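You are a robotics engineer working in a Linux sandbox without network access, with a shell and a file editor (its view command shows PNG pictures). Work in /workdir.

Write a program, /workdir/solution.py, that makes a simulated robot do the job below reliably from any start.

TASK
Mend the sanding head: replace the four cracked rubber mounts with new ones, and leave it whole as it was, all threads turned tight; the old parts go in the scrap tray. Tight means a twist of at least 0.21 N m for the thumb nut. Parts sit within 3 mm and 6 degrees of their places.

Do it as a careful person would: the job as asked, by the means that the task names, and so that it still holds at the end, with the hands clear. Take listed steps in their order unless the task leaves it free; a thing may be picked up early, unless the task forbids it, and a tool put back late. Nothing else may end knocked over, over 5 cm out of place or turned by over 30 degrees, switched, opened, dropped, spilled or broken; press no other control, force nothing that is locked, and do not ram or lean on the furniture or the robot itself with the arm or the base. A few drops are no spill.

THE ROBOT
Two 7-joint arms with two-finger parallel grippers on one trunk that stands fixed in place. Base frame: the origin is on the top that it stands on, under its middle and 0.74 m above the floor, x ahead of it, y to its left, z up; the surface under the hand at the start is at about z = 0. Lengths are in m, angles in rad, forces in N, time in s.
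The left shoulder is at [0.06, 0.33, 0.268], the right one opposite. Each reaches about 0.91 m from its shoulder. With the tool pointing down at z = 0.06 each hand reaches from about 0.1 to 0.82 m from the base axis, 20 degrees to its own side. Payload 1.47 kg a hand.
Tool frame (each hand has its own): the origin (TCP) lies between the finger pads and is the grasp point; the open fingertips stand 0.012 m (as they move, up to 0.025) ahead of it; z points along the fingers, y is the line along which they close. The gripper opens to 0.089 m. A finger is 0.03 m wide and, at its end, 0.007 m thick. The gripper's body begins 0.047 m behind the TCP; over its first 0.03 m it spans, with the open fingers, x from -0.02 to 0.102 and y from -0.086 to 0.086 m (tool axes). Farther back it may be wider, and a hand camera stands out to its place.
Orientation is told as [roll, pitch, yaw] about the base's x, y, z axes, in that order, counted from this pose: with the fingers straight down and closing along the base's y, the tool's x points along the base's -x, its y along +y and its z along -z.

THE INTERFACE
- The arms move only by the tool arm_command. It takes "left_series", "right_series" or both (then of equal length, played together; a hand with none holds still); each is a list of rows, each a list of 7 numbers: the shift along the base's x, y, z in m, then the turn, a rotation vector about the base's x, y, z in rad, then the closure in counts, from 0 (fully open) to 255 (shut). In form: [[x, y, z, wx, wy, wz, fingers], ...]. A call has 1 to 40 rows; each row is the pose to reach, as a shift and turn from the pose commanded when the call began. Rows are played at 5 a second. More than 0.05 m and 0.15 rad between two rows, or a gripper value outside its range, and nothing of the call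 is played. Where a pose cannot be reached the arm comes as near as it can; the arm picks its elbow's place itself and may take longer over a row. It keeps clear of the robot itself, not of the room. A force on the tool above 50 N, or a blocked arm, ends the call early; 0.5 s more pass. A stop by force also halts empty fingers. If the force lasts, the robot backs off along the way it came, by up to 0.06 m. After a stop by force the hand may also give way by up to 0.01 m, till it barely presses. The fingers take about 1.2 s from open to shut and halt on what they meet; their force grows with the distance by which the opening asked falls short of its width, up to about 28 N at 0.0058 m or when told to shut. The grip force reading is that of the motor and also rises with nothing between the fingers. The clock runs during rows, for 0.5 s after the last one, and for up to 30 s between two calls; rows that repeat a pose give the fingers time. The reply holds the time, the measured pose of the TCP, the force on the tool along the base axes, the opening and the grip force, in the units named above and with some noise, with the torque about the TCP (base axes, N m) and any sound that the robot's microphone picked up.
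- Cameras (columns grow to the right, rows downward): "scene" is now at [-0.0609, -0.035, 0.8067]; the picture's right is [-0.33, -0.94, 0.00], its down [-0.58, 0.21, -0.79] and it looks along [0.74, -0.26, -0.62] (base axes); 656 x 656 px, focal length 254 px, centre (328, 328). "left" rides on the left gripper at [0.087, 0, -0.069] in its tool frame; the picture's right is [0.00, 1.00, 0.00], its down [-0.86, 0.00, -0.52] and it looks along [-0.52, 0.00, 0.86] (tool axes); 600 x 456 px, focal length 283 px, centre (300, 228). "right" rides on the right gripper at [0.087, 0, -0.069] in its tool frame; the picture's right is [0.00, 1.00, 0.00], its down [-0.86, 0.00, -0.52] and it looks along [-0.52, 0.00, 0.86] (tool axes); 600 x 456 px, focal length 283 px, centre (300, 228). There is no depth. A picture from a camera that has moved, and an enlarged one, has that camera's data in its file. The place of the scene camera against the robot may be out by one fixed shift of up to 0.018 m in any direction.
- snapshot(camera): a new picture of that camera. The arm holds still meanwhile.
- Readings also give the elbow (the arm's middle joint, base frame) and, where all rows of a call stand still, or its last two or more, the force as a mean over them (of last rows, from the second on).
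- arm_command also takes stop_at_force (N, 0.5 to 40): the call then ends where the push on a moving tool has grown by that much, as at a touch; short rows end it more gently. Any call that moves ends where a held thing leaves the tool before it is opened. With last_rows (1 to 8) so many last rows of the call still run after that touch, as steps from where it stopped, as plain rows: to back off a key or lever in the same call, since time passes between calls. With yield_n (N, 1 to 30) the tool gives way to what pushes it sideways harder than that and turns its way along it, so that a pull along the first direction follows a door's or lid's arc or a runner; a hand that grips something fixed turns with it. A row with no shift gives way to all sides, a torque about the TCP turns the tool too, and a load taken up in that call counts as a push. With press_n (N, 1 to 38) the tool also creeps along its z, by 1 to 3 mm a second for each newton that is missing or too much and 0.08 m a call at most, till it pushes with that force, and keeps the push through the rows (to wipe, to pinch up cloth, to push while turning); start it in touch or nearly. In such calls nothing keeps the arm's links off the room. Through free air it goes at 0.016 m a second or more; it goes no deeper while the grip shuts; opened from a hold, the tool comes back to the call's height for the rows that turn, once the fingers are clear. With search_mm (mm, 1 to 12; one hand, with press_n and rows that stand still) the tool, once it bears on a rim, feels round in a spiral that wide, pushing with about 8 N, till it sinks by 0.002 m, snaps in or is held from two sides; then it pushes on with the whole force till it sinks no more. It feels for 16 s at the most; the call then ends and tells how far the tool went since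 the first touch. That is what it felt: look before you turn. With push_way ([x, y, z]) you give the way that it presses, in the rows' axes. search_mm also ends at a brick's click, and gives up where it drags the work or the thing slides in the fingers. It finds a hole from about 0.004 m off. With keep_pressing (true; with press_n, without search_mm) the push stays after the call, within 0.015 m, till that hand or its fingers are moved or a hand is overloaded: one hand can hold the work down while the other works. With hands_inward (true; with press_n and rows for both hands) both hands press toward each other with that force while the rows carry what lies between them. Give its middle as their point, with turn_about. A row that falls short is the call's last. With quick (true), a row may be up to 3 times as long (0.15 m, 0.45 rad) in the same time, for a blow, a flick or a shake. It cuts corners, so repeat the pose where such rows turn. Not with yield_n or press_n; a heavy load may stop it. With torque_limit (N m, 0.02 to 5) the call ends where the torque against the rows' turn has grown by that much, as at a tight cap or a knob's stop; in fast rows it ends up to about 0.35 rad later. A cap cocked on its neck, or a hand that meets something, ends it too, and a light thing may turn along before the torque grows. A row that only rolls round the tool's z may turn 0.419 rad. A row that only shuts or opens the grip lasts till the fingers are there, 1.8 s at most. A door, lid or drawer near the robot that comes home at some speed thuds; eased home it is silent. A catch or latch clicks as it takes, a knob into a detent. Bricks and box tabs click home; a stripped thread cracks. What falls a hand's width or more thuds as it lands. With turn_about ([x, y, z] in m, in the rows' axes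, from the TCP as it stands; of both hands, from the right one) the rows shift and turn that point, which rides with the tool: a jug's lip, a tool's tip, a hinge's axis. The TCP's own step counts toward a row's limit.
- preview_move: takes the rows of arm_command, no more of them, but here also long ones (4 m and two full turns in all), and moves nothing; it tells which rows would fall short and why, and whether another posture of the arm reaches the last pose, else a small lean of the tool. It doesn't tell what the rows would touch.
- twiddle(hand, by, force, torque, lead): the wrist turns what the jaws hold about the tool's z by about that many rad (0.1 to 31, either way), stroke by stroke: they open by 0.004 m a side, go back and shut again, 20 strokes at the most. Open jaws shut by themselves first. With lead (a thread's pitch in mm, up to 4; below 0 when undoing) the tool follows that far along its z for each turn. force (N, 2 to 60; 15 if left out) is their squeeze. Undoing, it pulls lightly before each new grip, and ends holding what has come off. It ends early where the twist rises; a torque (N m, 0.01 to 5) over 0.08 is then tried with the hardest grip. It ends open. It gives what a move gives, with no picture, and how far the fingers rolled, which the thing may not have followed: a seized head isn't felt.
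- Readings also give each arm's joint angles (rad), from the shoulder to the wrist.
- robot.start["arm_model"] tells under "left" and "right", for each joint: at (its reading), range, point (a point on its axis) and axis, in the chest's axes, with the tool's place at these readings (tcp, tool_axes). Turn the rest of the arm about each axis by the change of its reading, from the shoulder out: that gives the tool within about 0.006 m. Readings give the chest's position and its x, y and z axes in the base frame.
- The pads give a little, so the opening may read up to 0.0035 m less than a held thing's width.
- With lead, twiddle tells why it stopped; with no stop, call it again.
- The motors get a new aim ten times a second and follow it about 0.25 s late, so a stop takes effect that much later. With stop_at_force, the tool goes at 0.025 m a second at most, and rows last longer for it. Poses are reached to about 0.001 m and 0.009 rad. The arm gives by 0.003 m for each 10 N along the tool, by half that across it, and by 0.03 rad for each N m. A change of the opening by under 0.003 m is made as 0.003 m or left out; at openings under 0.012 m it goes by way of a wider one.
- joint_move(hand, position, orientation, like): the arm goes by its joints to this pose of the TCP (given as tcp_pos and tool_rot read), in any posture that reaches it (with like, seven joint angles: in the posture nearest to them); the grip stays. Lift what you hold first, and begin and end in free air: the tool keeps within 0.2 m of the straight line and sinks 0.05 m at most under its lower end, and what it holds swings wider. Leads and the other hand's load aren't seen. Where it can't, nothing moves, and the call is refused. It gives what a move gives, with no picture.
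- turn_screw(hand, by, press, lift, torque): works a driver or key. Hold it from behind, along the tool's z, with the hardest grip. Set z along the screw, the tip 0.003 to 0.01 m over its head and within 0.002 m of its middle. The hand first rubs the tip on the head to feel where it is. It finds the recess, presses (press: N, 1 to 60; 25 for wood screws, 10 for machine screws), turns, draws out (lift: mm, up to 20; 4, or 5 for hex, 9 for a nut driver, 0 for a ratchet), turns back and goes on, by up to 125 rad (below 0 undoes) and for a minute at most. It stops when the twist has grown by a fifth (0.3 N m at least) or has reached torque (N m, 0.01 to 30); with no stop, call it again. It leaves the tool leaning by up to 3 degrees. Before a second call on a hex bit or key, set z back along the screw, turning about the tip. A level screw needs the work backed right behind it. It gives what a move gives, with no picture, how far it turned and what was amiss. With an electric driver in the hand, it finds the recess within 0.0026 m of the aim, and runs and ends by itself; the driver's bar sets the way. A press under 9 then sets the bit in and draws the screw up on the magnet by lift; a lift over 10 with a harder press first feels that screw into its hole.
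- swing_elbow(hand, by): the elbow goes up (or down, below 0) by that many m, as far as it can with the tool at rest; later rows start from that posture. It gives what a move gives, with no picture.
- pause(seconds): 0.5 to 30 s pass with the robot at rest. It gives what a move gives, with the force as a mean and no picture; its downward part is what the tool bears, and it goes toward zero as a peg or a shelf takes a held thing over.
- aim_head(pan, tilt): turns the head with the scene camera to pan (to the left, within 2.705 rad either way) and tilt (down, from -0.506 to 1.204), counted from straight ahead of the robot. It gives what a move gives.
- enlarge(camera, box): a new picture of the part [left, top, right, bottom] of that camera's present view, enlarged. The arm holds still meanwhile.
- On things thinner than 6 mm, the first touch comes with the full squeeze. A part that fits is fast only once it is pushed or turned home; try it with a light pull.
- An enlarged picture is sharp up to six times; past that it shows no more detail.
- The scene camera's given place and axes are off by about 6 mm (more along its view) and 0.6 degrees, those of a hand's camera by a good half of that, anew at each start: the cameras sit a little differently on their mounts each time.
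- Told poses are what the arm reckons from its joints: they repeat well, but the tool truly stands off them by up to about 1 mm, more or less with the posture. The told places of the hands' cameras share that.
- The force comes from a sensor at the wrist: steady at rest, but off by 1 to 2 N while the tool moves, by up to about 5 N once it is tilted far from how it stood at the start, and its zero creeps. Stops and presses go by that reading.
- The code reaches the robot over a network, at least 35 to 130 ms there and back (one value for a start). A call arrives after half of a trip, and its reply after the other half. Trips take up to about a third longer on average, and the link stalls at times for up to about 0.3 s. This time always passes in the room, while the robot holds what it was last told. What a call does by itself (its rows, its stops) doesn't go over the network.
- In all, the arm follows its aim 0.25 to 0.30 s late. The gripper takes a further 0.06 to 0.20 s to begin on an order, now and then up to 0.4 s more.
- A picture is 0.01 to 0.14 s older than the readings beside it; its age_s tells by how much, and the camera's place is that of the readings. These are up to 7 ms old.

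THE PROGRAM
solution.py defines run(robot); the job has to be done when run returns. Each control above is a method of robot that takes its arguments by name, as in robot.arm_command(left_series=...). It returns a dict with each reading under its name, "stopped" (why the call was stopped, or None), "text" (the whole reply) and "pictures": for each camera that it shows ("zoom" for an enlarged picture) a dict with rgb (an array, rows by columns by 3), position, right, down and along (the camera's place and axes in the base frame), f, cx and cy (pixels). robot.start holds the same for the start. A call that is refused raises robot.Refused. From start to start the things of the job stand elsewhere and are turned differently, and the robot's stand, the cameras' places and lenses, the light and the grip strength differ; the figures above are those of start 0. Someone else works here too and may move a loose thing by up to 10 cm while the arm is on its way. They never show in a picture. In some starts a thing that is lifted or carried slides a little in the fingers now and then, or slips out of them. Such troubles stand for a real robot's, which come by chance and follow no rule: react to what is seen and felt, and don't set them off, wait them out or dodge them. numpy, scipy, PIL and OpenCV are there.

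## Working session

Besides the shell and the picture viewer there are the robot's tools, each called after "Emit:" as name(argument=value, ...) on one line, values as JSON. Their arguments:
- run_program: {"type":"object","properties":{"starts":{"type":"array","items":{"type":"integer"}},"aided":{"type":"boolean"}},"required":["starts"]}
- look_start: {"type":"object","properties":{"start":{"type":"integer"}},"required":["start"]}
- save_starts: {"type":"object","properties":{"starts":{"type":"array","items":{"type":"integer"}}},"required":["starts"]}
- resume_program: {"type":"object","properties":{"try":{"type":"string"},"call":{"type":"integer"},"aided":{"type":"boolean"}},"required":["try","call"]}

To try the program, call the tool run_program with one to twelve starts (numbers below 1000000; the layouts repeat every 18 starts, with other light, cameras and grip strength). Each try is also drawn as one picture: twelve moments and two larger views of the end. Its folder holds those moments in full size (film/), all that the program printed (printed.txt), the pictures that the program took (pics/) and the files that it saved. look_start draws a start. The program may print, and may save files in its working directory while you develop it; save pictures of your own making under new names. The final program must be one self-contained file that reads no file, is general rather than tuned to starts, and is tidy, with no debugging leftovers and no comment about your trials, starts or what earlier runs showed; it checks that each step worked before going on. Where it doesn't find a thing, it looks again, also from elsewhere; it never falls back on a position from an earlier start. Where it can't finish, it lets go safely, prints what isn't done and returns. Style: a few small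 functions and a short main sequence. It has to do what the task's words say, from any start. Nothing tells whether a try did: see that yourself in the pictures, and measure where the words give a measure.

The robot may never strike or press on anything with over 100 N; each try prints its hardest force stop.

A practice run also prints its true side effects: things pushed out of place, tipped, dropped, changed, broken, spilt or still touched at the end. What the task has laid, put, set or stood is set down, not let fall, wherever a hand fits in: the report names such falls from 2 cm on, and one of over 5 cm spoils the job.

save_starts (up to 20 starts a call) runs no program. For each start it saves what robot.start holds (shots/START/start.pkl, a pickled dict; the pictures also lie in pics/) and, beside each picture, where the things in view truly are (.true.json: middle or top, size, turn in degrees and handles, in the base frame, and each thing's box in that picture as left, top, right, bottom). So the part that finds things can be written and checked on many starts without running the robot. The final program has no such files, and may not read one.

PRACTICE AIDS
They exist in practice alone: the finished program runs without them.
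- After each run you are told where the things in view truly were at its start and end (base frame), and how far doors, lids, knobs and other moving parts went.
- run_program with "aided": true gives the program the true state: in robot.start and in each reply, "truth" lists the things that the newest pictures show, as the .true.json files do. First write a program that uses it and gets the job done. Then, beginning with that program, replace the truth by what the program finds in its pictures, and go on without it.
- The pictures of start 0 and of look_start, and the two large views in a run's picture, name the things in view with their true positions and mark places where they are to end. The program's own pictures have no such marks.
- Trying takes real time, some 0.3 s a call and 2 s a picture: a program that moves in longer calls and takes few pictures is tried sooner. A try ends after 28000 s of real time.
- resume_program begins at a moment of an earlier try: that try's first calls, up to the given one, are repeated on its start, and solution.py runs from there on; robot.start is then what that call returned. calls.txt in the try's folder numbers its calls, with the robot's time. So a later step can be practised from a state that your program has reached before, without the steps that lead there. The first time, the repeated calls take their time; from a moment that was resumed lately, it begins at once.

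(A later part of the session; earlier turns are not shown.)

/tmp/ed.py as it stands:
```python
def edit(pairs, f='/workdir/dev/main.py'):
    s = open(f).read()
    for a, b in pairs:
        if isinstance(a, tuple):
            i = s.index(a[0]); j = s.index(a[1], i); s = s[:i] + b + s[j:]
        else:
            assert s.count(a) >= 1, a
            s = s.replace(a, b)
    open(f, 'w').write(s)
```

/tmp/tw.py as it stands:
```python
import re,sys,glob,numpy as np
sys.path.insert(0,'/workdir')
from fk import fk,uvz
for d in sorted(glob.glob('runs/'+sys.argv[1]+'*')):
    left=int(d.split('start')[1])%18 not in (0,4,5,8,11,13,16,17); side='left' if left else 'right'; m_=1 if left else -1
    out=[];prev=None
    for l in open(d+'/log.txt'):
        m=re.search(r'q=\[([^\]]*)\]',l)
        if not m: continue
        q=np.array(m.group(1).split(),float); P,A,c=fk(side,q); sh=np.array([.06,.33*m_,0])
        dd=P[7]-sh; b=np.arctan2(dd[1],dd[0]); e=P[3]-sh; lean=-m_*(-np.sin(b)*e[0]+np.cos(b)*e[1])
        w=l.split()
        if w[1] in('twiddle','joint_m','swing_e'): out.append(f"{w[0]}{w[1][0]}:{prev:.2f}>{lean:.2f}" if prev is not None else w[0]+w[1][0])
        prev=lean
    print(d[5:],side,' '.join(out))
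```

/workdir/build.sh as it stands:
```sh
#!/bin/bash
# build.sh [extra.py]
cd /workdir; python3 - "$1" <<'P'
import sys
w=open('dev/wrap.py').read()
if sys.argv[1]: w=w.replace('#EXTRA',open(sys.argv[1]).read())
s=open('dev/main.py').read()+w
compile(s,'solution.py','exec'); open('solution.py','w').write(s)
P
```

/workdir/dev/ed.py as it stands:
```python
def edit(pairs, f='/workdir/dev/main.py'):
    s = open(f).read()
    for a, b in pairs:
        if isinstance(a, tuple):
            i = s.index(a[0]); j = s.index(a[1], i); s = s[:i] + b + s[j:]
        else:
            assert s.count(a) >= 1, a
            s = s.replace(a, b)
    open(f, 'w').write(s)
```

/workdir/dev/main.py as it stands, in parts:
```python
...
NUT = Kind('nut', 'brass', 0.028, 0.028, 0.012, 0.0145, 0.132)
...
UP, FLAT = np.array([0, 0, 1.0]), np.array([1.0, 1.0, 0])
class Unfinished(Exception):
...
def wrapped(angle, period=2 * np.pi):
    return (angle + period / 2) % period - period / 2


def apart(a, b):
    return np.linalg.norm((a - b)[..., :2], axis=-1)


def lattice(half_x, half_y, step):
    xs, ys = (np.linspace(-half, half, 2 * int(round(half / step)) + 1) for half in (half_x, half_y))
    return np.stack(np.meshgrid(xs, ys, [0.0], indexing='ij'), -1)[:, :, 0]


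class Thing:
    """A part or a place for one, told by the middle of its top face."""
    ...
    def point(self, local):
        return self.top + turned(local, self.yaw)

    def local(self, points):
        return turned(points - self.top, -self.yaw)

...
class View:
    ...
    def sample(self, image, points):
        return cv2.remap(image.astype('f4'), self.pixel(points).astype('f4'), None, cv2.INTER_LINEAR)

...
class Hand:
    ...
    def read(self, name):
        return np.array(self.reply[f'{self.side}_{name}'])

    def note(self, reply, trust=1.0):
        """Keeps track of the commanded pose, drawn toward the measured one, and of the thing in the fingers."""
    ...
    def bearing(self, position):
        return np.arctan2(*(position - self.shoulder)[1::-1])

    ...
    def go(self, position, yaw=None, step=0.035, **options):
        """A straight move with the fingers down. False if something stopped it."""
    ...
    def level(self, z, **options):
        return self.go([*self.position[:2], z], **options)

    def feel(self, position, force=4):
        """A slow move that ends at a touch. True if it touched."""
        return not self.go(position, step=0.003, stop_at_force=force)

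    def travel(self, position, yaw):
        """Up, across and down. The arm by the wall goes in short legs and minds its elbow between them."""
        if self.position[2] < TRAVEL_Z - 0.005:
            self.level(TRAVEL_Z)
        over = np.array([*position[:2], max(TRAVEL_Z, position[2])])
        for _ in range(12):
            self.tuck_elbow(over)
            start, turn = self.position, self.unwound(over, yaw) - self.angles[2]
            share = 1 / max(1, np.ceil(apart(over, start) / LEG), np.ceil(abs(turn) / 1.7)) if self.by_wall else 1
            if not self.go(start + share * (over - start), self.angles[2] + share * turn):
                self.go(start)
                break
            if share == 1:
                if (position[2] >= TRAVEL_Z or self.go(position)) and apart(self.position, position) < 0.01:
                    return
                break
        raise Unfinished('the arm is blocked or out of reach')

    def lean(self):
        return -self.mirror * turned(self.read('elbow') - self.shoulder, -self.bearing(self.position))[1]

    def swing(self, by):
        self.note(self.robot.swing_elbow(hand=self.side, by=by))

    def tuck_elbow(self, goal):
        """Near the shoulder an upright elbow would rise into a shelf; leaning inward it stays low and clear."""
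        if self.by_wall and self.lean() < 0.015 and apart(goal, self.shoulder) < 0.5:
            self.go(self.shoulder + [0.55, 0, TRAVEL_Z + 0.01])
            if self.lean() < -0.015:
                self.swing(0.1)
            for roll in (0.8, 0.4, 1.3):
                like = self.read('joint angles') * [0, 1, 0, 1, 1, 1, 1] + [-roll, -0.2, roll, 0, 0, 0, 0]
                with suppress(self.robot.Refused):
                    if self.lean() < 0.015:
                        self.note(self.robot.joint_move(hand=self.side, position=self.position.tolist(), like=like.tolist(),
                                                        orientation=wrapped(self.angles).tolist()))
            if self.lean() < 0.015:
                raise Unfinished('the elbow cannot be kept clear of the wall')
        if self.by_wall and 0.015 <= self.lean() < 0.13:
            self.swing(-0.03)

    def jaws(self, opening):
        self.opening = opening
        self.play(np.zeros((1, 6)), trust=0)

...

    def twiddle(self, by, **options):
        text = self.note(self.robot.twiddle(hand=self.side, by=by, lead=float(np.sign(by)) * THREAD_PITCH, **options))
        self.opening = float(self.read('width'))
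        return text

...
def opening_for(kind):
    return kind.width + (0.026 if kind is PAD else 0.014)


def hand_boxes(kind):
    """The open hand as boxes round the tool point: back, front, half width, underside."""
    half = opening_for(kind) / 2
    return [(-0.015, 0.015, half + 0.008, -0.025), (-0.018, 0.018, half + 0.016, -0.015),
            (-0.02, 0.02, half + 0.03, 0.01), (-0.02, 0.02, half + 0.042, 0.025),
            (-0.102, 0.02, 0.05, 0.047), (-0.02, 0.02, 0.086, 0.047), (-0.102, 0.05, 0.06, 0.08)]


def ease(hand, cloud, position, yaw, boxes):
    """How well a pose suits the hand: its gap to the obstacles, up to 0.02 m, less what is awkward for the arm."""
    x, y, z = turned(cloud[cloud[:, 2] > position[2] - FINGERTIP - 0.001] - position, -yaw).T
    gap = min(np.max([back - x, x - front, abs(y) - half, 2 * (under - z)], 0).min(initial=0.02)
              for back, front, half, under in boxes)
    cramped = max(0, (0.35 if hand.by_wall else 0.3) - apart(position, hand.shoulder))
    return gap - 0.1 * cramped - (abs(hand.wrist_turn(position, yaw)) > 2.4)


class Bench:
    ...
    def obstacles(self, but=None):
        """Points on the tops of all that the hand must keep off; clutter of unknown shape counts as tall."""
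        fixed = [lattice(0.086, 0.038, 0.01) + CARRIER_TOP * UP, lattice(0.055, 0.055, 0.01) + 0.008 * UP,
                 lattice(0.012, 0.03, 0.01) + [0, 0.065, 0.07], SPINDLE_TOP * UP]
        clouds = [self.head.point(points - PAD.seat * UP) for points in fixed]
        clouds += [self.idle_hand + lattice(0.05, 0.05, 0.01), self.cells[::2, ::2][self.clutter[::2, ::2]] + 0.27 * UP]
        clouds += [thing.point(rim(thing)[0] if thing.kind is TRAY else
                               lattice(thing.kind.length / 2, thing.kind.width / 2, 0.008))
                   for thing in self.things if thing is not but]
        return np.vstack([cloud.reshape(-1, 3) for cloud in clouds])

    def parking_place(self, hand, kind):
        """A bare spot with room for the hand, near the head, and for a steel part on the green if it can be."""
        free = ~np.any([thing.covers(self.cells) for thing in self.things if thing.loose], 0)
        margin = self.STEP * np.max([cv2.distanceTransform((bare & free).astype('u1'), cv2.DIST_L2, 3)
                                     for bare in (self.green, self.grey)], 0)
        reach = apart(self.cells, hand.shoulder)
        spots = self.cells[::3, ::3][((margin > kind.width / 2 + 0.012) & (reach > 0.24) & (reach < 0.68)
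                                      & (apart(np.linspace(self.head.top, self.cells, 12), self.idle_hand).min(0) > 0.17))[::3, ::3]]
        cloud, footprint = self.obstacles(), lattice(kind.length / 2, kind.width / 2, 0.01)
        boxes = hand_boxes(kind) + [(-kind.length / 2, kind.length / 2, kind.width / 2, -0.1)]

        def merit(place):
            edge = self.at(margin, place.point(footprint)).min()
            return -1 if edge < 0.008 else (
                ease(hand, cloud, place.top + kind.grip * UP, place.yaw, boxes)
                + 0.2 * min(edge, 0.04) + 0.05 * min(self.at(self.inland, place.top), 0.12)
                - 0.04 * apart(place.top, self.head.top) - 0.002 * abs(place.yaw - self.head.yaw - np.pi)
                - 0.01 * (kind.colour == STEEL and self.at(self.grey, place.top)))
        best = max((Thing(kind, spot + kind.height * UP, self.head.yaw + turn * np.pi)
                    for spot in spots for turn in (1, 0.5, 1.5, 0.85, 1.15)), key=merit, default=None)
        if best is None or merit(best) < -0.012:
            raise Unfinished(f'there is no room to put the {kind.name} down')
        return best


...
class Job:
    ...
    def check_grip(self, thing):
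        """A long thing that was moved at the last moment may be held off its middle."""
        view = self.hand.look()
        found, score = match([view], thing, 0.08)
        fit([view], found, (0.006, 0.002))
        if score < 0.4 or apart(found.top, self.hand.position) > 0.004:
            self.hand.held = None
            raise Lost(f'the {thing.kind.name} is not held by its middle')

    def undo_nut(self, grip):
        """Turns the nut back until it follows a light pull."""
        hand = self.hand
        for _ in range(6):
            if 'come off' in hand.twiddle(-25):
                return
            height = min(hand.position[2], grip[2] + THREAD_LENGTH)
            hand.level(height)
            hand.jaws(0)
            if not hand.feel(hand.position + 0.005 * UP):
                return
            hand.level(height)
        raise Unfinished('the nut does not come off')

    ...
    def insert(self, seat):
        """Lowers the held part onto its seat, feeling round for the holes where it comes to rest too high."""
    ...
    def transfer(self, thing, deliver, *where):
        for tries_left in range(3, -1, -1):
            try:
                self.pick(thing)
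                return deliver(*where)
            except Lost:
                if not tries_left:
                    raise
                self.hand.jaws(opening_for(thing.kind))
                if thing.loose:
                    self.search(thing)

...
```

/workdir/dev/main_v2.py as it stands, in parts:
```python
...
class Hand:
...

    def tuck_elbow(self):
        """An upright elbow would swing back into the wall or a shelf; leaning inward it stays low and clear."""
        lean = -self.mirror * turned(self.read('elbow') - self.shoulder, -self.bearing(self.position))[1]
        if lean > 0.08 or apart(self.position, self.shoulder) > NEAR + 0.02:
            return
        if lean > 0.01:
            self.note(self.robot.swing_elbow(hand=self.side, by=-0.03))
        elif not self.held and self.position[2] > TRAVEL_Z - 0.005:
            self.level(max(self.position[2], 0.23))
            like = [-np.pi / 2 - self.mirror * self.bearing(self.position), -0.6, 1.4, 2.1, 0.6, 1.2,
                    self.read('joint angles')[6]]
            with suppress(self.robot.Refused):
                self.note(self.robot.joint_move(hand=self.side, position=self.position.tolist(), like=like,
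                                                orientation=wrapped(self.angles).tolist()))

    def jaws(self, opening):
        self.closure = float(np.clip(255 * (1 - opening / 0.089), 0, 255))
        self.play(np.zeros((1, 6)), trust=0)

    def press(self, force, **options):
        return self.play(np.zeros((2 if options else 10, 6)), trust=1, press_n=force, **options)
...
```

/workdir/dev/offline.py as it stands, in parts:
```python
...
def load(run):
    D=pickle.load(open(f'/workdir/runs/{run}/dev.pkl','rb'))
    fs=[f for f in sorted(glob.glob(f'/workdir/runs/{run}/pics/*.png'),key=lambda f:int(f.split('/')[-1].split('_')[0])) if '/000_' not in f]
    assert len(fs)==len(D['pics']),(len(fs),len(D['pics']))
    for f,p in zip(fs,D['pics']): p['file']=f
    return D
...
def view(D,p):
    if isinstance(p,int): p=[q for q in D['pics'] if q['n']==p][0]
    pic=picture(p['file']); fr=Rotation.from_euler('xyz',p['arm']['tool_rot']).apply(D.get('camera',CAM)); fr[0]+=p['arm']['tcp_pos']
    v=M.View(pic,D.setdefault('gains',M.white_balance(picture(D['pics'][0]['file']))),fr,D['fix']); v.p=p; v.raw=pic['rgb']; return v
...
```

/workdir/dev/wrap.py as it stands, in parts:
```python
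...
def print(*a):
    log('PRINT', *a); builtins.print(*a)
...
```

View /tmp/m.png

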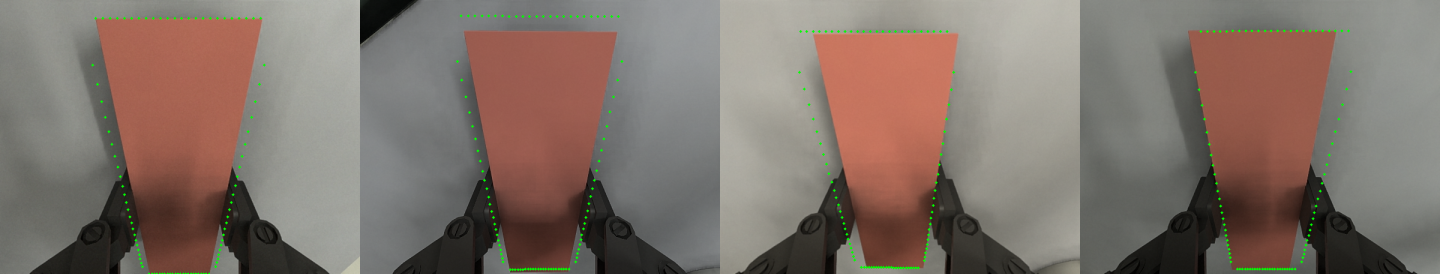

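```bash
cd /workdir && cat > /tmp/ob.py <<'E'
import sys; sys.path.insert(0,'/workdir/dev')
from offline import *
D=load('020_start31'); head=M.Thing(M.PAD,*D['head']); ims=[]
pts=head.point(M.lattice(.12,.12,.0006))*M.FLAT+.008*M.UP
for n in [p for p in D['pics'] if 'zoom' not in p['file']][1:8:2]:
    v=view(D,n); im=v.sample(v.raw[...,::-1],pts).astype('u1').transpose(1,0,2)[::-1].copy()
    for k in (-.075,-.055,.055,.075):
        c=int(200+k/.0006); im[c,::4]=(0,255,255); im[::4,c]=(0,255,255)
    ims.append(im)
cv2.imwrite('/tmp/m.png',np.hstack(ims[:3]))
E
python3 /tmp/ob.py; grep -v "      T" runs/020_start31/log.txt | grep -B1 "RAISE Lost" | cut -c1-120;  grep -v "      T" runs/020_start31/log.txt | grep -B3 "release nut" | cut -c1-170
```

```text
  313 arm_com t=731.8 p=[ 0.4164 -0.4388  0.032 ] r=[ 0.    -0.007  0.785] F=[-1.3  0.5  1.8] w=0.0416 q=[-0.48  0.09  0
RAISE Lost the nut is not where it was seen in pick
--
  328 arm_com t=748.6 p=[ 0.4165 -0.4384  0.0323] r=[0.    0.002 0.782] F=[-1.4  0.3  1.7] w=0.0416 q=[-0.44  0.09  0.13
RAISE Lost the nut is not where it was seen in pick
--
  343 arm_com t=765.8 p=[ 0.4172 -0.4388  0.0321] r=[ 0.    -0.004  0.787] F=[-0.8  1.1  2.5] w=0.0416 q=[-0.4   0.1   0
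RAISE Lost the nut is not where it was seen in pick
--
  358 arm_com t=782.3 p=[ 0.417  -0.4388  0.0321] r=[-0.003 -0.004  0.785] F=[-0.6  0.1  1.3] w=0.0416 q=[-0.37  0.09  0
RAISE Lost the nut is not where it was seen in pick
  68 arm_com t=295.9 p=[ 0.4135 -0.442   0.1902] r=[-0.002 -0.004  0.789] F=[-0.6 -0.4  0. ] w=0.0281 q=[-0.5  -0.3   0.18  2.45  0.06  0.98  1.99]  
  69 arm_com t=297.4 p=[ 0.4129 -0.4419  0.0667] r=[-0.002 -0.004  0.791] F=[-0.6 -0.2 -0.2] w=0.0281 q=[-0.5  -0.02  0.19  2.6   0.01  0.56  2.03]  
  70 arm_com t=301.4 p=[ 0.4133 -0.4418  0.025 ] r=[ 0.    -0.004  0.791] F=[-0.6  0.1  0.8] w=0.0281 q=[-0.49  0.11  0.18  2.62 -0.04  0.42  2.08] {'stop_at_force': 4} [
release nut dz -1.5
```

View /tmp/m.png

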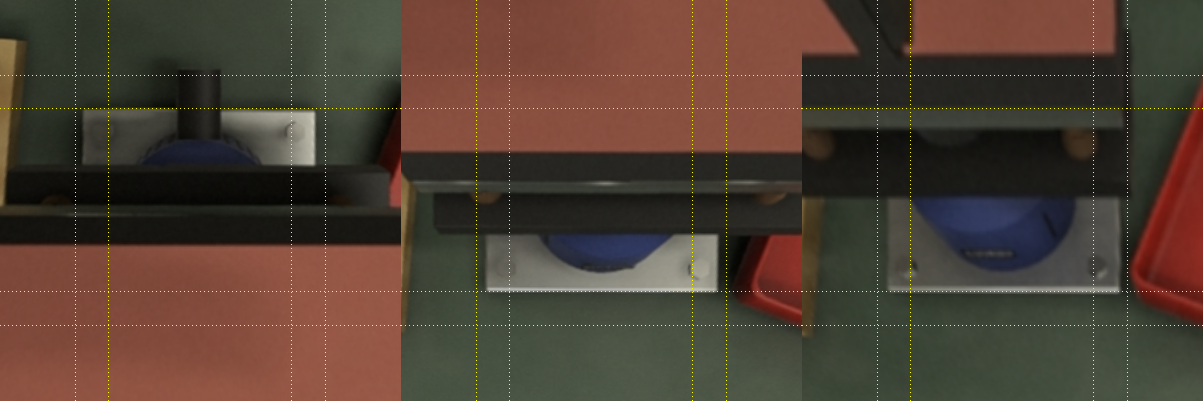

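```bash
cd /workdir && python3 - <<'E'
import sys; sys.path.insert(0,'dev')
from ed import edit
edit([
(("    def feel(self, position, force=4):","    def travel("),'''    def feel(self, position, force=4):
        """A slow move that ends at a touch; as the force is noisy, a touch has to be felt twice. True if it touched."""
        return not any(self.go(position, step=0.003, stop_at_force=force) for _ in range(2))

'''),
("            self.tuck_elbow(over)\n","            if self.by_wall:\n                self.tuck_elbow()\n"),
(("    def tuck_elbow(self, goal):","    def jaws("),'''    def tuck_elbow(self):
        """An upright elbow can rise into a shelf or fall toward the wall; leaning inward it stays low and clear."""
        for station in (self.position * FLAT, self.shoulder + [0.55, 0, 0]):
            if self.lean() < 0.015:
                self.go(station + max(self.position[2], 0.23) * UP)
            if self.lean() < -0.05:
                self.swing(0.1)
            for side in (-1, 1):
                like = np.r_[side * np.pi / 2 - self.bearing(station), side * 0.6, -side * 1.4, 2.1, -side * 0.6, 1.2,
                             self.read('joint angles')[6]]
                with suppress(self.robot.Refused):
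                    if self.lean() < 0.015:
                        self.note(self.robot.joint_move(hand=self.side, position=self.position.tolist(), like=like.tolist(),
                                                        orientation=wrapped(self.angles).tolist()))
        if self.lean() < 0.015:
            raise Unfinished('the elbow cannot be kept clear of the wall')
        if self.lean() < 0.13:
            self.swing(-0.03)

'''),
("""    def twiddle(self, by, **options):
""","""    def twiddle(self, by, **options):
        \"\"\"Turns a nut in strokes of half a turn, in the middle of the wrist's range.\"\"\"
        self.go(self.position, self.angles[2] + np.sign(by) * np.pi / 2 - self.mirror * self.read('joint angles')[6])
"""),
("(-0.102, 0.05, 0.06, 0.08)]","(-0.102, 0.058, 0.06, 0.078)]"),
("lattice(0.055, 0.055, 0.01) + 0.008 * UP","lattice(0.07, 0.055, 0.01) + 0.008 * UP"),
("return gap - 0.1 * cramped","return 2 * gap - 0.1 * cramped"),
("""        if score < 0.4 or apart(found.top, self.hand.position) > 0.004:
            self.hand.held = None
""","""        if score < 0.4 or abs(found.local(self.hand.position)[0]) > 0.006:
"""),
("""                return
            hand.level(height)
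        raise Unfinished('the nut does not come off')""","""                return
            hand.level(height)
            hand.jaws(opening_for(NUT))
        raise Unfinished('the nut does not come off')"""),
("""            except Lost:
                if not tries_left:
                    raise
                self.hand.jaws(opening_for(thing.kind))
""","""            except Lost:
                self.hand.held = None
                self.hand.jaws(opening_for(thing.kind))
                if not tries_left:
                    raise
"""),
])
E
sed -i 's/or merit(best) < -0.012/or merit(best) < -0.02/' dev/main.py; python3 dev/offpark.py 0,1,2,3,4,5,6,7,8,9,10,11,12,13,14,15,16,17 PLATE,WASHER,PAD,NUT
```

```text
0 right plate [ 0.   -0.14] 180 r0.40; washer [ 0.14 -0.11] 180 r0.53; pad [-0.31  0.03] 270 r0.30; nut [-0.13 -0.12] 180 r0.28
1 left plate [ 0.02 -0.16] 180 r0.55; washer [-0.12 -0.17] 180 r0.48; pad [-0.37 -0.13] 180 r0.35; nut [-0.18 -0.17] 180 r0.45
2 left plate [ 0.08 -0.15] 180 r0.59; washer [-0.19 -0.15] 180 r0.41; pad [-0.07  0.15] 180 r0.31; nut [-0.3  -0.11] 180 r0.35
3 left plate [ 0.   -0.15] 180 r0.53; washer [ 0.14 -0.13] 180 r0.62; pad [-0.37 -0.13] 180 r0.36; nut [-0.3  -0.03] 180 r0.26
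4 right plate [0.14 0.12] 180 r0.64; washer [-0.15  0.11] 180 r0.43; pad [-0.01 -0.15] 180 r0.38; nut [-0.3   0.03] 180 r0.30
5 right plate [ 0.02 -0.15] 180 r0.41; washer [ 0.15 -0.14] 180 r0.54; pad [-0.36  0.03] 153 r0.29; nut [-0.12 -0.18] 180 r0.27
6 left plate [0.17 0.08] 90 r0.57; washer [-0.03 -0.14] 180 r0.51; pad [-0.36 -0.13] 180 r0.36; nut [-0.3  -0.03] 180 r0.26
7 left plate [ 0.02 -0.14] 180 r0.54; washer [ 0.15 -0.11] 180 r0.63; pad [-0.36 -0.13] 180 r0.36; nut [-0.09  0.17] 90 r0.29
8 right plate [ 0.17 -0.09] 90 r0.62; washer [-0.09 -0.19] 180 r0.35; pad [-0.37  0.05] 180 r0.31; nut [-0.28 -0.05] 180 r0.25
9 left plate [ 0.02 -0.14] 180 r0.54; washer [ 0.15 -0.12] 180 r0.63; pad [-0.36 -0.11] 180 r0.34; nut [ 0.17 -0.18] 90 r0.68
10 left plate [ 0.02 -0.16] 180 r0.55; washer [0.17 0.08] 90 r0.56; pad [-0.37 -0.13] 180 r0.36; nut [ 0.17 -0.18] 90 r0.68
11 right plate [-0.03 -0.15] 180 r0.37; washer [ 0.12 -0.17] 180 r0.51; pad [-0.34 -0.01] 180 r0.25; nut [0.17 0.08] 90 r0.64
12 left plate [0.14 0.12] 180 r0.52; washer [ 0.01 -0.15] 180 r0.53; pad [-0.37 -0.13] 180 r0.36; nut [-0.07 -0.15] 180 r0.48
13 right plate [ 0.01 -0.15] 180 r0.35; washer [ 0.14 -0.16] 180 r0.48; pad [-0.31 -0.01] 270 r0.24; nut [-0.39  0.02] 180 r0.28
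14 left plate [ 0.02 -0.15] 180 r0.54; washer [ 0.15 -0.14] 180 r0.65; pad [-0.37 -0.13] 180 r0.36; nut [-0.3  -0.03] 180 r0.26
15 left plate [-0.37 -0.13] 180 r0.36; washer [ 0.   -0.14] 180 r0.53; pad [-0.33 -0.01] 180 r0.24; nut [ 0.06 -0.14] 180 r0.57
16 right plate [-0.04 -0.15] 180 r0.35; washer [0.17 0.08] 90 r0.64; pad [-0.34 -0.01] 207 r0.25; nut [ 0.09 -0.17] 180 r0.48
17 right plate [ 0.01 -0.18] 180 r0.39; washer [0.17 0.08] 90 r0.64; pad [-0.37  0.11] 180 r0.37; nut [-0.3  0. ] 180 r0.27
```

```bash
cd /workdir && ./build.sh
```

```text
(no output)
```

Emit:
run_program(starts=[21,33,30,31,34,38,43,44], aided=true)

```text
start 21: the program ran to its end; ended at 1090 s after 519 calls; force stops 0; side effects: none; picture: runs/021_start21/film.png
truly, at the start (base frame, m): new rubber mount middle [0.46, 0.228, 0.028], turned 34.0 degrees; new rubber mount middle [0.435, 0.265, 0.028], turned 34.0 degrees; new rubber mount middle [0.409, 0.303, 0.028], turned 34.0 degrees; new rubber mount middle [0.384, 0.34, 0.028], turned 34.0 degrees; pad plate middle [0.484, 0.435, 0.109], turned 45.0 degrees; sanding pad middle [0.484, 0.435, 0.124], turned 45.0 degrees; cracked rubber mount middle [0.453, 0.378, 0.092], turned 45.0 degrees; cracked rubber mount middle [0.428, 0.404, 0.092], turned 45.0 degrees; cracked rubber mount middle [0.541, 0.466, 0.092], turned 45.0 degrees; cracked rubber mount middle [0.515, 0.492, 0.092], turned 45.0 degrees; scrap tray top [0.6, 0.567, 0.004], turned 54.0 degrees; leaflet middle [0.301, 0.653, 0.133], turned 38.0 degrees; leaflet middle [-0.006, 0.459, 0.811], turned 45.0 degrees
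truly, at the end (base frame, m): sanding pad middle [0.485, 0.435, 0.124], turned 45.0 degrees; spares block middle [0.406, 0.272, 0.008], turned 34.0 degrees; leaflet middle [0.301, 0.653, 0.133], turned 38.0 degrees; walnut panel middle [0.682, 0.697, 0.047], turned 45.0 degrees; cross bar middle [0.841, 0.552, 0.015], turned 45.0 degrees

start 33: the program ran to its end; ended at 1005 s after 456 calls; force stops 0; side effects: none; picture: runs/021_start33/film.png
truly, at the start (base frame, m): new rubber mount middle [0.541, 0.259, 0.028], turned 67.0 degrees; new rubber mount middle [0.5, 0.276, 0.028], turned 67.0 degrees; new rubber mount middle [0.458, 0.294, 0.028], turned 67.0 degrees; new rubber mount middle [0.417, 0.311, 0.028], turned 67.0 degrees; pad plate middle [0.484, 0.435, 0.109], turned 45.0 degrees; sanding pad middle [0.484, 0.435, 0.124], turned 45.0 degrees; cracked rubber mount middle [0.453, 0.378, 0.092], turned 45.0 degrees; cracked rubber mount middle [0.428, 0.404, 0.092], turned 45.0 degrees; cracked rubber mount middle [0.515, 0.492, 0.092], turned 45.0 degrees; scrap tray top [0.667, 0.485, 0.004], turned -42.0 degrees; leaflet middle [0.369, 0.593, 0.133], turned 41.0 degrees; spares block middle [0.471, 0.267, 0.008], turned 67.0 degrees; leaflet middle [-0.006, 0.459, 0.811], turned 45.0 degrees
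truly, at the end (base frame, m): pad plate middle [0.485, 0.435, 0.109], turned 45.0 degrees; sanding pad middle [0.485, 0.435, 0.124], turned 45.0 degrees; scrap tray top [0.667, 0.486, 0.004], turned -42.0 degrees; leaflet middle [0.369, 0.593, 0.133], turned 41.0 degrees; spares block middle [0.471, 0.267, 0.008], turned 67.0 degrees; scrap tray middle [0.667, 0.486, 0.015], turned -42.0 degrees; walnut panel middle [0.682, 0.697, 0.047], turned 45.0 degrees; panel rack middle [0.7, 0.679, 0.012], turned 45.0 degrees; cross bar middle [0.841, 0.552, 0.015], turned 45.0 degrees

start 30: the program ran to its end; ended at 961 s after 465 calls; force stops 0; side effects: none; picture: runs/021_start30/film.png
truly, at the start (base frame, m): new rubber mount middle [0.477, 0.208, 0.028], turned 36.0 degrees; new rubber mount middle [0.45, 0.244, 0.028], turned 36.0 degrees; new rubber mount middle [0.424, 0.28, 0.028], turned 36.0 degrees; new rubber mount middle [0.397, 0.317, 0.028], turned 36.0 degrees; pad plate middle [0.484, 0.435, 0.109], turned 45.0 degrees; sanding pad middle [0.484, 0.435, 0.124], turned 45.0 degrees; cracked rubber mount middle [0.453, 0.378, 0.092], turned 45.0 degrees; cracked rubber mount middle [0.428, 0.404, 0.092], turned 45.0 degrees; cracked rubber mount middle [0.541, 0.466, 0.092], turned 45.0 degrees; scrap tray top [0.639, 0.505, 0.004], turned 32.0 degrees; spares block middle [0.421, 0.25, 0.008], turned 36.0 degrees
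truly, at the end (base frame, m): sanding pad middle [0.485, 0.435, 0.124], turned 45.0 degrees; spares block middle [0.421, 0.25, 0.008], turned 36.0 degrees; scrap tray middle [0.639, 0.506, 0.015], turned 32.0 degrees; leaflet middle [0.295, 0.709, 0.133], turned 42.0 degrees; walnut panel middle [0.682, 0.697, 0.047], turned 45.0 degrees; panel rack middle [0.7, 0.679, 0.012], turned 45.0 degrees

start 31: the program ran to its end; ended at 1030 s after 431 calls; force stops 0; side effects: none; picture: runs/021_start31/film.png
truly, at the start (base frame, m): new rubber mount middle [0.331, -0.321, 0.028], turned -50.0 degrees; new rubber mount middle [0.366, -0.292, 0.028], turned -50.0 degrees; new rubber mount middle [0.4, -0.263, 0.028], turned -50.0 degrees; new rubber mount middle [0.434, -0.233, 0.028], turned -50.0 degrees; pad plate middle [0.47, -0.378, 0.109], turned -45.0 degrees; sanding pad middle [0.47, -0.378, 0.124], turned -45.0 degrees; cracked rubber mount middle [0.414, -0.347, 0.092], turned -45.0 degrees; cracked rubber mount middle [0.439, -0.322, 0.092], turned -45.0 degrees; cracked rubber mount middle [0.501, -0.435, 0.092], turned -45.0 degrees; cracked rubber mount middle [0.527, -0.409, 0.092], turned -45.0 degrees; scrap tray top [0.569, -0.496, 0.004], turned 114.0 degrees; leaflet middle [0.683, -0.211, 0.133], turned -56.0 degrees; spares block middle [0.37, -0.262, 0.008], turned -50.0 degrees; scrap tray middle [0.569, -0.496, 0.015], turned 114.0 degrees
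truly, at the end (base frame, m): new rubber mount middle [0.502, -0.435, 0.092], turned 45.0 degrees; new rubber mount middle [0.439, -0.322, 0.092], turned 45.0 degrees; new rubber mount middle [0.527, -0.41, 0.092], turned -90.0 degrees; new rubber mount middle [0.413, -0.347, 0.092], turned -149.0 degrees; pad plate middle [0.471, -0.379, 0.109], turned -45.0 degrees; sanding pad middle [0.471, -0.379, 0.124], turned -45.0 degrees; cracked rubber mount middle [0.55, -0.526, 0.022], turned 135.0 degrees; cracked rubber mount middle [0.604, -0.502, 0.022], turned -149.0 degrees; cracked rubber mount middle [0.521, -0.487, 0.012], turned -95.0 degrees; cracked rubber mount middle [0.589, -0.465, 0.022], turned 30.0 degrees; spares block middle [0.369, -0.262, 0.008], turned -50.0 degrees; scrap tray middle [0.569, -0.496, 0.015], turned 114.0 degrees; leaflet middle [0.683, -0.211, 0.133], turned -56.0 degrees; walnut panel middle [0.696, -0.612, 0.047], turned -45.0 degrees; walnut panel middle [0.732, -0.576, 0.047], turned -45.0 degrees; walnut panel middle [0.661, -0.647, 0.047], turned -45.0 degrees

start 34: the program ran to its end; ended at 920 s after 385 calls; force stops 0; side effects: mount old0 was dropped, not set down; picture: runs/021_start34/film.png
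truly, at the start (base frame, m): new rubber mount middle [0.359, -0.329, 0.028], turned -65.0 degrees; new rubber mount middle [0.4, -0.31, 0.028], turned -65.0 degrees; new rubber mount middle [0.441, -0.291, 0.028], turned -65.0 degrees; new rubber mount middle [0.481, -0.272, 0.028], turned -65.0 degrees; pad plate middle [0.506, -0.414, 0.109], turned -45.0 degrees; sanding pad middle [0.506, -0.414, 0.124], turned -45.0 degrees; cracked rubber mount middle [0.449, -0.383, 0.092], turned -45.0 degrees; cracked rubber mount middle [0.474, -0.357, 0.092], turned -45.0 degrees; cracked rubber mount middle [0.537, -0.47, 0.092], turned -45.0 degrees; scrap tray top [0.58, -0.565, 0.004], turned -63.0 degrees; leaflet middle [0.693, -0.237, 0.133], turned -39.0 degrees; spares block middle [0.412, -0.282, 0.008], turned -65.0 degrees; scrap tray middle [0.58, -0.565, 0.015], turned -63.0 degrees
truly, at the end (base frame, m): new rubber mount middle [0.537, -0.47, 0.092], turned 33.0 degrees; new rubber mount middle [0.474, -0.357, 0.092], turned 165.0 degrees; new rubber mount middle [0.562, -0.445, 0.092], turned -90.0 degrees; new rubber mount middle [0.449, -0.383, 0.092], turned -75.0 degrees; pad plate middle [0.506, -0.414, 0.109], turned -45.0 degrees; sanding pad middle [0.506, -0.414, 0.124], turned -45.0 degrees; cracked rubber mount middle [0.616, -0.568, 0.022], turned -151.0 degrees; spares block middle [0.412, -0.282, 0.008], turned -65.0 degrees; scrap tray middle [0.58, -0.565, 0.015], turned -63.0 degrees; leaflet middle [0.693, -0.237, 0.133], turned -39.0 degrees; walnut panel middle [0.732, -0.647, 0.047], turned -45.0 degrees; walnut panel middle [0.767, -0.612, 0.047], turned -45.0 degrees; walnut panel middle [0.696, -0.682, 0.047], turned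 -45.0 degrees; walnut panel middle [0.803, -0.576, 0.047], turned -45.0 degrees; panel rack middle [0.75, -0.629, 0.012], turned -45.0 degrees

start 38: the program ran to its end; ended at 921 s after 440 calls; force stops 0; side effects: none; picture: runs/021_start38/film.png
truly, at the start (base frame, m): new rubber mount middle [0.54, 0.275, 0.028], turned 61.0 degrees; new rubber mount middle [0.501, 0.297, 0.028], turned 61.0 degrees; new rubber mount middle [0.462, 0.319, 0.028], turned 61.0 degrees; new rubber mount middle [0.422, 0.341, 0.028], turned 61.0 degrees; pad plate middle [0.484, 0.435, 0.109], turned 45.0 degrees; sanding pad middle [0.484, 0.435, 0.124], turned 45.0 degrees; cracked rubber mount middle [0.453, 0.378, 0.092], turned 45.0 degrees; cracked rubber mount middle [0.428, 0.404, 0.092], turned 45.0 degrees; scrap tray top [0.588, 0.56, 0.004], turned -82.0 degrees; spares block middle [0.472, 0.291, 0.008], turned 61.0 degrees; leaflet middle [0.287, 0.706, 0.133], turned 38.0 degrees; scrap tray middle [0.588, 0.56, 0.015], turned -82.0 degrees
truly, at the end (base frame, m): new rubber mount middle [0.516, 0.491, 0.092], turned 45.0 degrees; pad plate middle [0.485, 0.435, 0.109], turned 45.0 degrees; thick washer middle [0.485, 0.435, 0.117], turned 45.0 degrees; thumb nut middle [0.484, 0.435, 0.126], turned 71.0 degrees; sanding pad middle [0.485, 0.435, 0.124], turned 45.0 degrees; cracked rubber mount middle [0.555, 0.576, 0.022], turned -165.0 degrees; cracked rubber mount middle [0.62, 0.544, 0.022], turned 0.0 degrees; cracked rubber mount middle [0.56, 0.537, 0.022], turned 165.0 degrees; scrap tray top [0.588, 0.56, 0.004], turned -82.0 degrees; spares block middle [0.472, 0.291, 0.008], turned 61.0 degrees; scrap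 tray middle [0.588, 0.56, 0.015], turned -82.0 degrees; leaflet middle [0.287, 0.706, 0.133], turned 38.0 degrees; walnut panel middle [0.682, 0.697, 0.047], turned 45.0 degrees; panel rack middle [0.7, 0.679, 0.012], turned 45.0 degrees

start 43: the program ran to its end; ended at 986 s after 442 calls; force stops 0; side effects: none; picture: runs/021_start43/film.png
truly, at the start (base frame, m): new rubber mount middle [0.492, 0.23, 0.028], turned 48.0 degrees; new rubber mount middle [0.458, 0.26, 0.028], turned 48.0 degrees; new rubber mount middle [0.425, 0.29, 0.028], turned 48.0 degrees; new rubber mount middle [0.391, 0.32, 0.028], turned 48.0 degrees; pad plate middle [0.484, 0.435, 0.109], turned 45.0 degrees; sanding pad middle [0.484, 0.435, 0.124], turned 45.0 degrees; cracked rubber mount middle [0.453, 0.378, 0.092], turned 45.0 degrees; cracked rubber mount middle [0.428, 0.404, 0.092], turned 45.0 degrees; cracked rubber mount middle [0.541, 0.466, 0.092], turned 45.0 degrees; cracked rubber mount middle [0.515, 0.492, 0.092], turned 45.0 degrees; scrap tray top [0.554, 0.579, 0.004], turned -98.0 degrees; leaflet middle [0.273, 0.698, 0.133], turned 40.0 degrees; spares block middle [0.428, 0.261, 0.008], turned 48.0 degrees
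truly, at the end (base frame, m): new rubber mount middle [0.516, 0.491, 0.092], turned -120.0 degrees; pad plate middle [0.485, 0.435, 0.109], turned 45.0 degrees; thick washer middle [0.485, 0.435, 0.117], turned 45.0 degrees; thumb nut middle [0.484, 0.435, 0.126], turned 75.0 degrees; sanding pad middle [0.485, 0.435, 0.124], turned 45.0 degrees; cracked rubber mount middle [0.521, 0.564, 0.022], turned -15.0 degrees; cracked rubber mount middle [0.58, 0.555, 0.022], turned 30.0 degrees; cracked rubber mount middle [0.526, 0.604, 0.022], turned 30.0 degrees; cracked rubber mount middle [0.586, 0.595, 0.022], turned 0.0 degrees; scrap tray top [0.554, 0.579, 0.004], turned -98.0 degrees; spares block middle [0.427, 0.259, 0.008], turned 47.0 degrees; scrap tray middle [0.554, 0.579, 0.015], turned -98.0 degrees; leaflet middle [0.273, 0.698, 0.133], turned 40.0 degrees; cross bar middle [0.841, 0.552, 0.015], turned 45.0 degrees

start 44: the program ran to its end; ended at 956 s after 400 calls; force stops 0; side effects: none; picture: runs/021_start44/film.png
truly, at the start (base frame, m): new rubber mount middle [0.378, -0.437, 0.028], turned -36.0 degrees; new rubber mount middle [0.404, -0.401, 0.028], turned -36.0 degrees; new rubber mount middle [0.431, -0.364, 0.028], turned -36.0 degrees; new rubber mount middle [0.457, -0.328, 0.028], turned -36.0 degrees; pad plate middle [0.541, -0.449, 0.109], turned -45.0 degrees; sanding pad middle [0.541, -0.449, 0.124], turned -45.0 degrees; cracked rubber mount middle [0.484, -0.418, 0.092], turned -45.0 degrees; cracked rubber mount middle [0.51, -0.392, 0.092], turned -45.0 degrees; cracked rubber mount middle [0.572, -0.506, 0.092], turned -45.0 degrees; scrap tray top [0.46, -0.563, 0.004], turned -124.0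 degrees; spares block middle [0.401, -0.371, 0.008], turned -36.0 degrees; scrap tray middle [0.46, -0.563, 0.015], turned -124.0 degrees; leaflet middle [0.699, -0.292, 0.133], turned -48.0 degrees
truly, at the end (base frame, m): new rubber mount middle [0.51, -0.392, 0.092], turned -30.0 degrees; new rubber mount middle [0.598, -0.481, 0.092], turned -135.0 degrees; new rubber mount middle [0.484, -0.418, 0.092], turned 61.0 degrees; pad plate middle [0.541, -0.449, 0.109], turned -45.0 degrees; sanding pad middle [0.541, -0.449, 0.124], turned -45.0 degrees; cracked rubber mount middle [0.423, -0.563, 0.022], turned -30.0 degrees; cracked rubber mount middle [0.477, -0.6, 0.022], turned -30.0 degrees; cracked rubber mount middle [0.45, -0.532, 0.022], turned -30.0 degrees; cracked rubber mount middle [0.5, -0.566, 0.022], turned -29.0 degrees; scrap tray top [0.46, -0.563, 0.004], turned -124.0 degrees; spares block middle [0.401, -0.371, 0.008], turned -36.0 degrees; leaflet middle [0.699, -0.292, 0.133], turned -48.0 degrees; scrap tray middle [0.46, -0.563, 0.015], turned -124.0 degrees; walnut panel middle [0.767, -0.682, 0.047], turned -45.0 degrees; walnut panel middle [0.732, -0.718, 0.047], turned -45.0 degrees; walnut panel middle [0.838, -0.612, 0.047], turned -45.0 degrees
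```

```bash
cd /workdir; python3 ev.py 021 14 | grep -v "spot tray\| grip " | cut -c1-170; python3 /tmp/tw.py 021 | grep left | sed 's/ [0-9]*s:[^ ]*//g' | cut -c1-400
```

```text
== 021_start21 END calls 519 real 671 t=1089.5 searches 1 homes 8 err mean 2.6
    56 [set_down pad] w=0.0168 stopped in row 1 (left hand): the held thing left the tool; the commanded pose is now the measured one
    56 RAISE Lost the pad is not in the fingers in set_down
    57 SEARCH pad
    67 NOSPOT pad score 0.00 share 0.93 err [-211.4  -46.3] yaw 18.8 tilt 29 moved 0.0
    74 spot pad score 0.72 share 0.30 err [2.1 2.7] yaw -0.5 tilt 29 moved 15.6
    74 FOUND pad [0.4941 0.4297 0.148 ] err [2.1 2.7] yaw -0.5 tilt 29
    77 NOSPOT pad score 0.70 share 0.07 err [ 2.2 -5.6] yaw 5.4 tilt 29 moved 8.3
    77 SEARCH pad
    88 NOSPOT pad score 0.00 share 0.07 err [-199.   -50.4] yaw 20.4 tilt 29 moved 0.0
    92 NOSPOT pad score 0.76 share 0.12 err [ 3.7 -4.8] yaw -4.6 tilt 29 moved 9.7
    101 NOSPOT pad score 0.01 share 0.12 err [-16.6  69.8] yaw 0.4 tilt 29 moved 0.0
    104 NOSPOT pad score 0.76 share 0.10 err [ 7.5 -1.4] yaw -4.8 tilt 29 moved 11.8
== 021_start30 END calls 465 real 623 t=961.1 searches 3 homes 8 err mean 1.0
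    51 spot block score 0.88 share 0.91 err [-1.5  0.5] yaw -0.0 tilt 0 moved 16.1
    393 RAISE Lost the nut is not in the fingers in pick
    394 SEARCH nut
    403 FOUND nut [0.5712 0.3784 0.012 ] err [-0.8  1.4] yaw 0.0 tilt 0
== 021_start31 END calls 431 real 658 t=1029.7 searches 2 homes 8 err mean 0.9
    107 [set_down plate] w=0.0195 heard: thud; stopped in row 4 (right hand): the held thing left the tool; the commanded pose is now the measured one
    107 RAISE Lost the plate is not in the fingers in set_down
    108 SEARCH plate
    115 FOUND plate [ 0.3778 -0.4759  0.01  ] err [0.8 1.1] yaw -0.4 tilt 0
    123 RAISE Lost the plate is not where it was seen in pick
    124 SEARCH plate
    131 FOUND plate [ 0.2899 -0.4458  0.01  ] err [-0.1  1.2] yaw 0.1 tilt 0
== 021_start33 END calls 456 real 632 t=1005.3 searches 2 homes 8 err mean 0.8
    339 spot plate score 0.85 share 0.79 err [-1.   1.9] yaw -0.4 tilt 0 moved 1.0
== 021_start34 END calls 385 real 590 t=920.2 searches 1 homes 8 err mean 0.7
    179 [set_down old mount] w=0.0295 heard: thud
== 021_start38 END calls 440 real 600 t=921.4 searches 0 homes 8 err mean 0.8
== 021_start43 END calls 442 real 634 t=985.7 searches 0 homes 8 err mean 1.2
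    226 spot new mount score 0.55 share 0.88 err [-1.   0.5] yaw 0.0 tilt 0 moved 5.8
    255 spot new mount score 0.54 share 0.81 err [-0.9  0.6] yaw 0.0 tilt 0 moved 6.2
== 021_start44 END calls 400 real 619 t=955.8 searches 3 homes 8 err mean 1.8
    315 RAISE Lost the washer is not in the fingers in pick
    316 SEARCH washer
    323 FOUND washer [ 0.2753 -0.4479  0.006 ] err [0.3 0.1] yaw 0.0 tilt 0
021_start21 left 146t:0.01>0.00 155t:0.00>0.00 164t:-0.00>-0.00 169j:-0.00>0.12 470t:0.01>0.00 474t:0.00>0.00 478t:0.00>0.00 488j:-0.00>0.10
021_start30 left 76t:0.03>0.21 85t:0.01>0.00 94t:0.00>0.00 99j:0.01>0.12 420t:0.27>0.00 424t:0.00>0.00 434j:-0.00>0.11
021_start33 left 74t:-0.00>0.00 83t:0.00>0.00 92t:0.00>-0.00 97j:-0.00>0.12 405t:0.20>-0.00 409t:0.00>-0.00 413t:-0.00>0.00 423j:-0.00>0.10
021_start38 left 70t:0.24>0.23 79t:0.01>0.00 88t:0.00>0.00 93j:0.01>0.12 398t:0.20>0.00 402t:0.00>0.00 412j:-0.00>0.11
021_start43 left 71t:0.23>0.23 80t:0.01>0.00 89t:0.00>0.00 94j:0.00>0.12 400t:0.20>0.00 404t:0.00>0.00 414j:-0.00>0.10
```

```bash
cd /workdir && sed -n '/^  16[6-9] /,/^  181 /p' runs/021_start34/log.txt | cut -c1-230 | grep -v pause | sed 's/q=\[[^]]*\]//'; echo; grep -n "cracked r \[0.5[0-9]*, -0.4[89][0-9]*, 0.0[0-4]" runs/021_start31/log.txt | cut -c1-200 | head -5; grep "release old" runs/021_start3[14]/log.txt
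```

```text
  166 arm_com t=429.7 p=[ 0.4495 -0.3825  0.1091] r=[-0.002  0.003  0.786] F=[ 0.2 -0.1  0.1] w=0.0152   
  167 arm_com t=430.9 p=[ 0.4494 -0.3826  0.1206] r=[-0.002  0.003  0.786] F=[ 0.5  0.  -0.8] w=0.0152   
  168 arm_com t=431.9 p=[ 0.4493 -0.3825  0.1906] r=[-0.002  0.004  0.784] F=[0.1 0.1 0.3] w=0.0152   
  169 arm_com t=434.3 p=[ 0.563  -0.5329  0.1894] r=[-0.002  0.     2.037] F=[ 0.3  0.1 -0.4] w=0.0152   
  171 enlarge
      T cracked r [0.544, -0.56, 0.022] y30.0 t0
spot tray score 0.94 share 1.00 err [-0.3 -0.1] yaw -0.1 tilt 0 moved 0.5
set_down old mount
  172 arm_com t=436.5 p=[ 0.5617 -0.5971  0.1903] r=[0.002 0.    2.084] F=[ 0.1  0.1 -0.7] w=0.0152   
  173 arm_com t=437.9 p=[ 0.5622 -0.5963  0.079 ] r=[0.004 0.002 2.084] F=[ 0.3 -0.2 -0.2] w=0.0152   
  174 arm_com t=441.7 p=[ 0.5621 -0.5961  0.0389] r=[0.004 0.002 2.084] F=[-0.1  0.1  0.3] w=0.0152  {'stop_at_force': 4} ["stopped in row 16 (right hand): the force on the tool changed
  175 arm_com t=442.8 p=[ 0.5622 -0.5958  0.0389] r=[0.004 0.    2.084] F=[ 0.3  0.  -0.1] w=0.0152  {'stop_at_force': 4} ["stopped in row 3 (right hand): the force on the tool changed 
release old mount dz -0.1
  176 arm_com t=444.0 p=[ 0.5622 -0.5963  0.0391] r=[-0.005 -0.003  2.084] F=[ 0.5 -0.1  0.4] w=0.0295   
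  177 arm_com t=445.0 p=[ 0.5621 -0.596   0.0689] r=[-0.005 -0.003  2.084] F=[ 0.2 -0.1 -0.6] w=0.0295   
  178 arm_com t=446.4 p=[ 0.5618 -0.5966  0.1902] r=[-0.005 -0.004  2.082] F=[ 0.1  0.3 -0.3] w=0.0295   
  179 arm_com t=451.4 p=[ 0.4319 -0.3271  0.1901] r=[-0.005  0.    -1.132] F=[ 0.6 -0.1 -0.1] w=0.0295   ['heard: thud']
  181 enlarge

287:      T cracked r [0.534, -0.49, 0.022] y180.0 t0
289:      T cracked r [0.533, -0.49, 0.022] y180.0 t0
292:      T cracked r [0.541, -0.49, 0.022] y180.0 t2
294:      T cracked r [0.521, -0.487, 0.012] y-95.0 t90
runs/021_start31/log.txt:release old mount dz -0.4
runs/021_start31/log.txt:release old mount dz 0.1
runs/021_start31/log.txt:release old mount dz -0.0
runs/021_start31/log.txt:release old mount dz -0.5
runs/021_start34/log.txt:release old mount dz -0.2
runs/021_start34/log.txt:release old mount dz -0.1
runs/021_start34/log.txt:release old mount dz -0.2
runs/021_start34/log.txt:release old mount dz -0.1
```

```bash
cd /workdir && grep -n "cracked r" runs/021_start34/log.txt | sed 's/new rubbe[^;]*;//g' | grep -o "^[0-9]*:\|cracked r[^;]*" | paste -sd' ' | cut -c1-1500; grep -n "^pick old\|^release old" runs/021_start34/log.txt | paste -sd' '; python3 - <<'E'
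import sys; sys.path.insert(0,'/workdir/dev')
from offline import *
D=load('021_start34')
for p in D['pics']:
    if 165<p['n']<200 or p is D['pics'][-1]: print(p['n'],p['file'].split('/')[-1],[(t['centre'],t['tilt']) for t in p['truth'] if 'cracked' in t['name'] and 'centre' in t])
E
ls runs/021_start34/film
```

```text
2: cracked r [0.449, -0.383, 0.092] y-45.0 t0 cracked r [0.474, -0.357, 0.092] y-45.0 t0 cracked r [0.537, -0.47, 0.092] y-45.0 t0 10: cracked r [0.562, -0.445, 0.092] y-45.0 t0 171: cracked r [0.475, -0.357, 0.092] y-45.0 t0 173: cracked r [0.475, -0.357, 0.105] y-45.0 t0 175: cracked r [0.475, -0.357, 0.173] y-45.0 t0 177: cracked r [0.564, -0.532, 0.173] y27.0 t0 179: cracked r [0.564, -0.532, 0.173] y28.0 t0 181: cracked r [0.597, -0.533, 0.022] y35.0 t0 185: cracked r [0.615, -0.569, 0.173] y-165.0 t0 187: cracked r [0.616, -0.569, 0.062] y-151.0 t0 189: cracked r [0.616, -0.568, 0.022] y-151.0 t0 228: cracked r [0.544, -0.56, 0.022] y30.0 t0 407: cracked r [0.533, -0.47, 0.016] y-69.0 t90
142:pick old mount 161:release old mount dz -0.2 164:pick old mount 191:release old mount dz -0.1 194:pick old mount 213:release old mount dz -0.2 216:pick old mount 235:release old mount dz -0.1
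171 198_zoom.png [([0.616, -0.568, 0.022], 0), ([0.544, -0.56, 0.022], 0), ([0.597, -0.533, 0.022], 0)]
181 208_zoom.png [([0.616, -0.568, 0.022], 0)]
184 212_zoom.png [([0.616, -0.568, 0.022], 0)]
385 424_right.png [([0.616, -0.568, 0.022], 0)]
00_0s.png
01_25s.png
02_42s.png
03_67s.png
04_160s.png
05_265s.png
06_332s.png
07_389s.png
08_479s.png
09_594s.png
10_695s.png
11_920s.png
```

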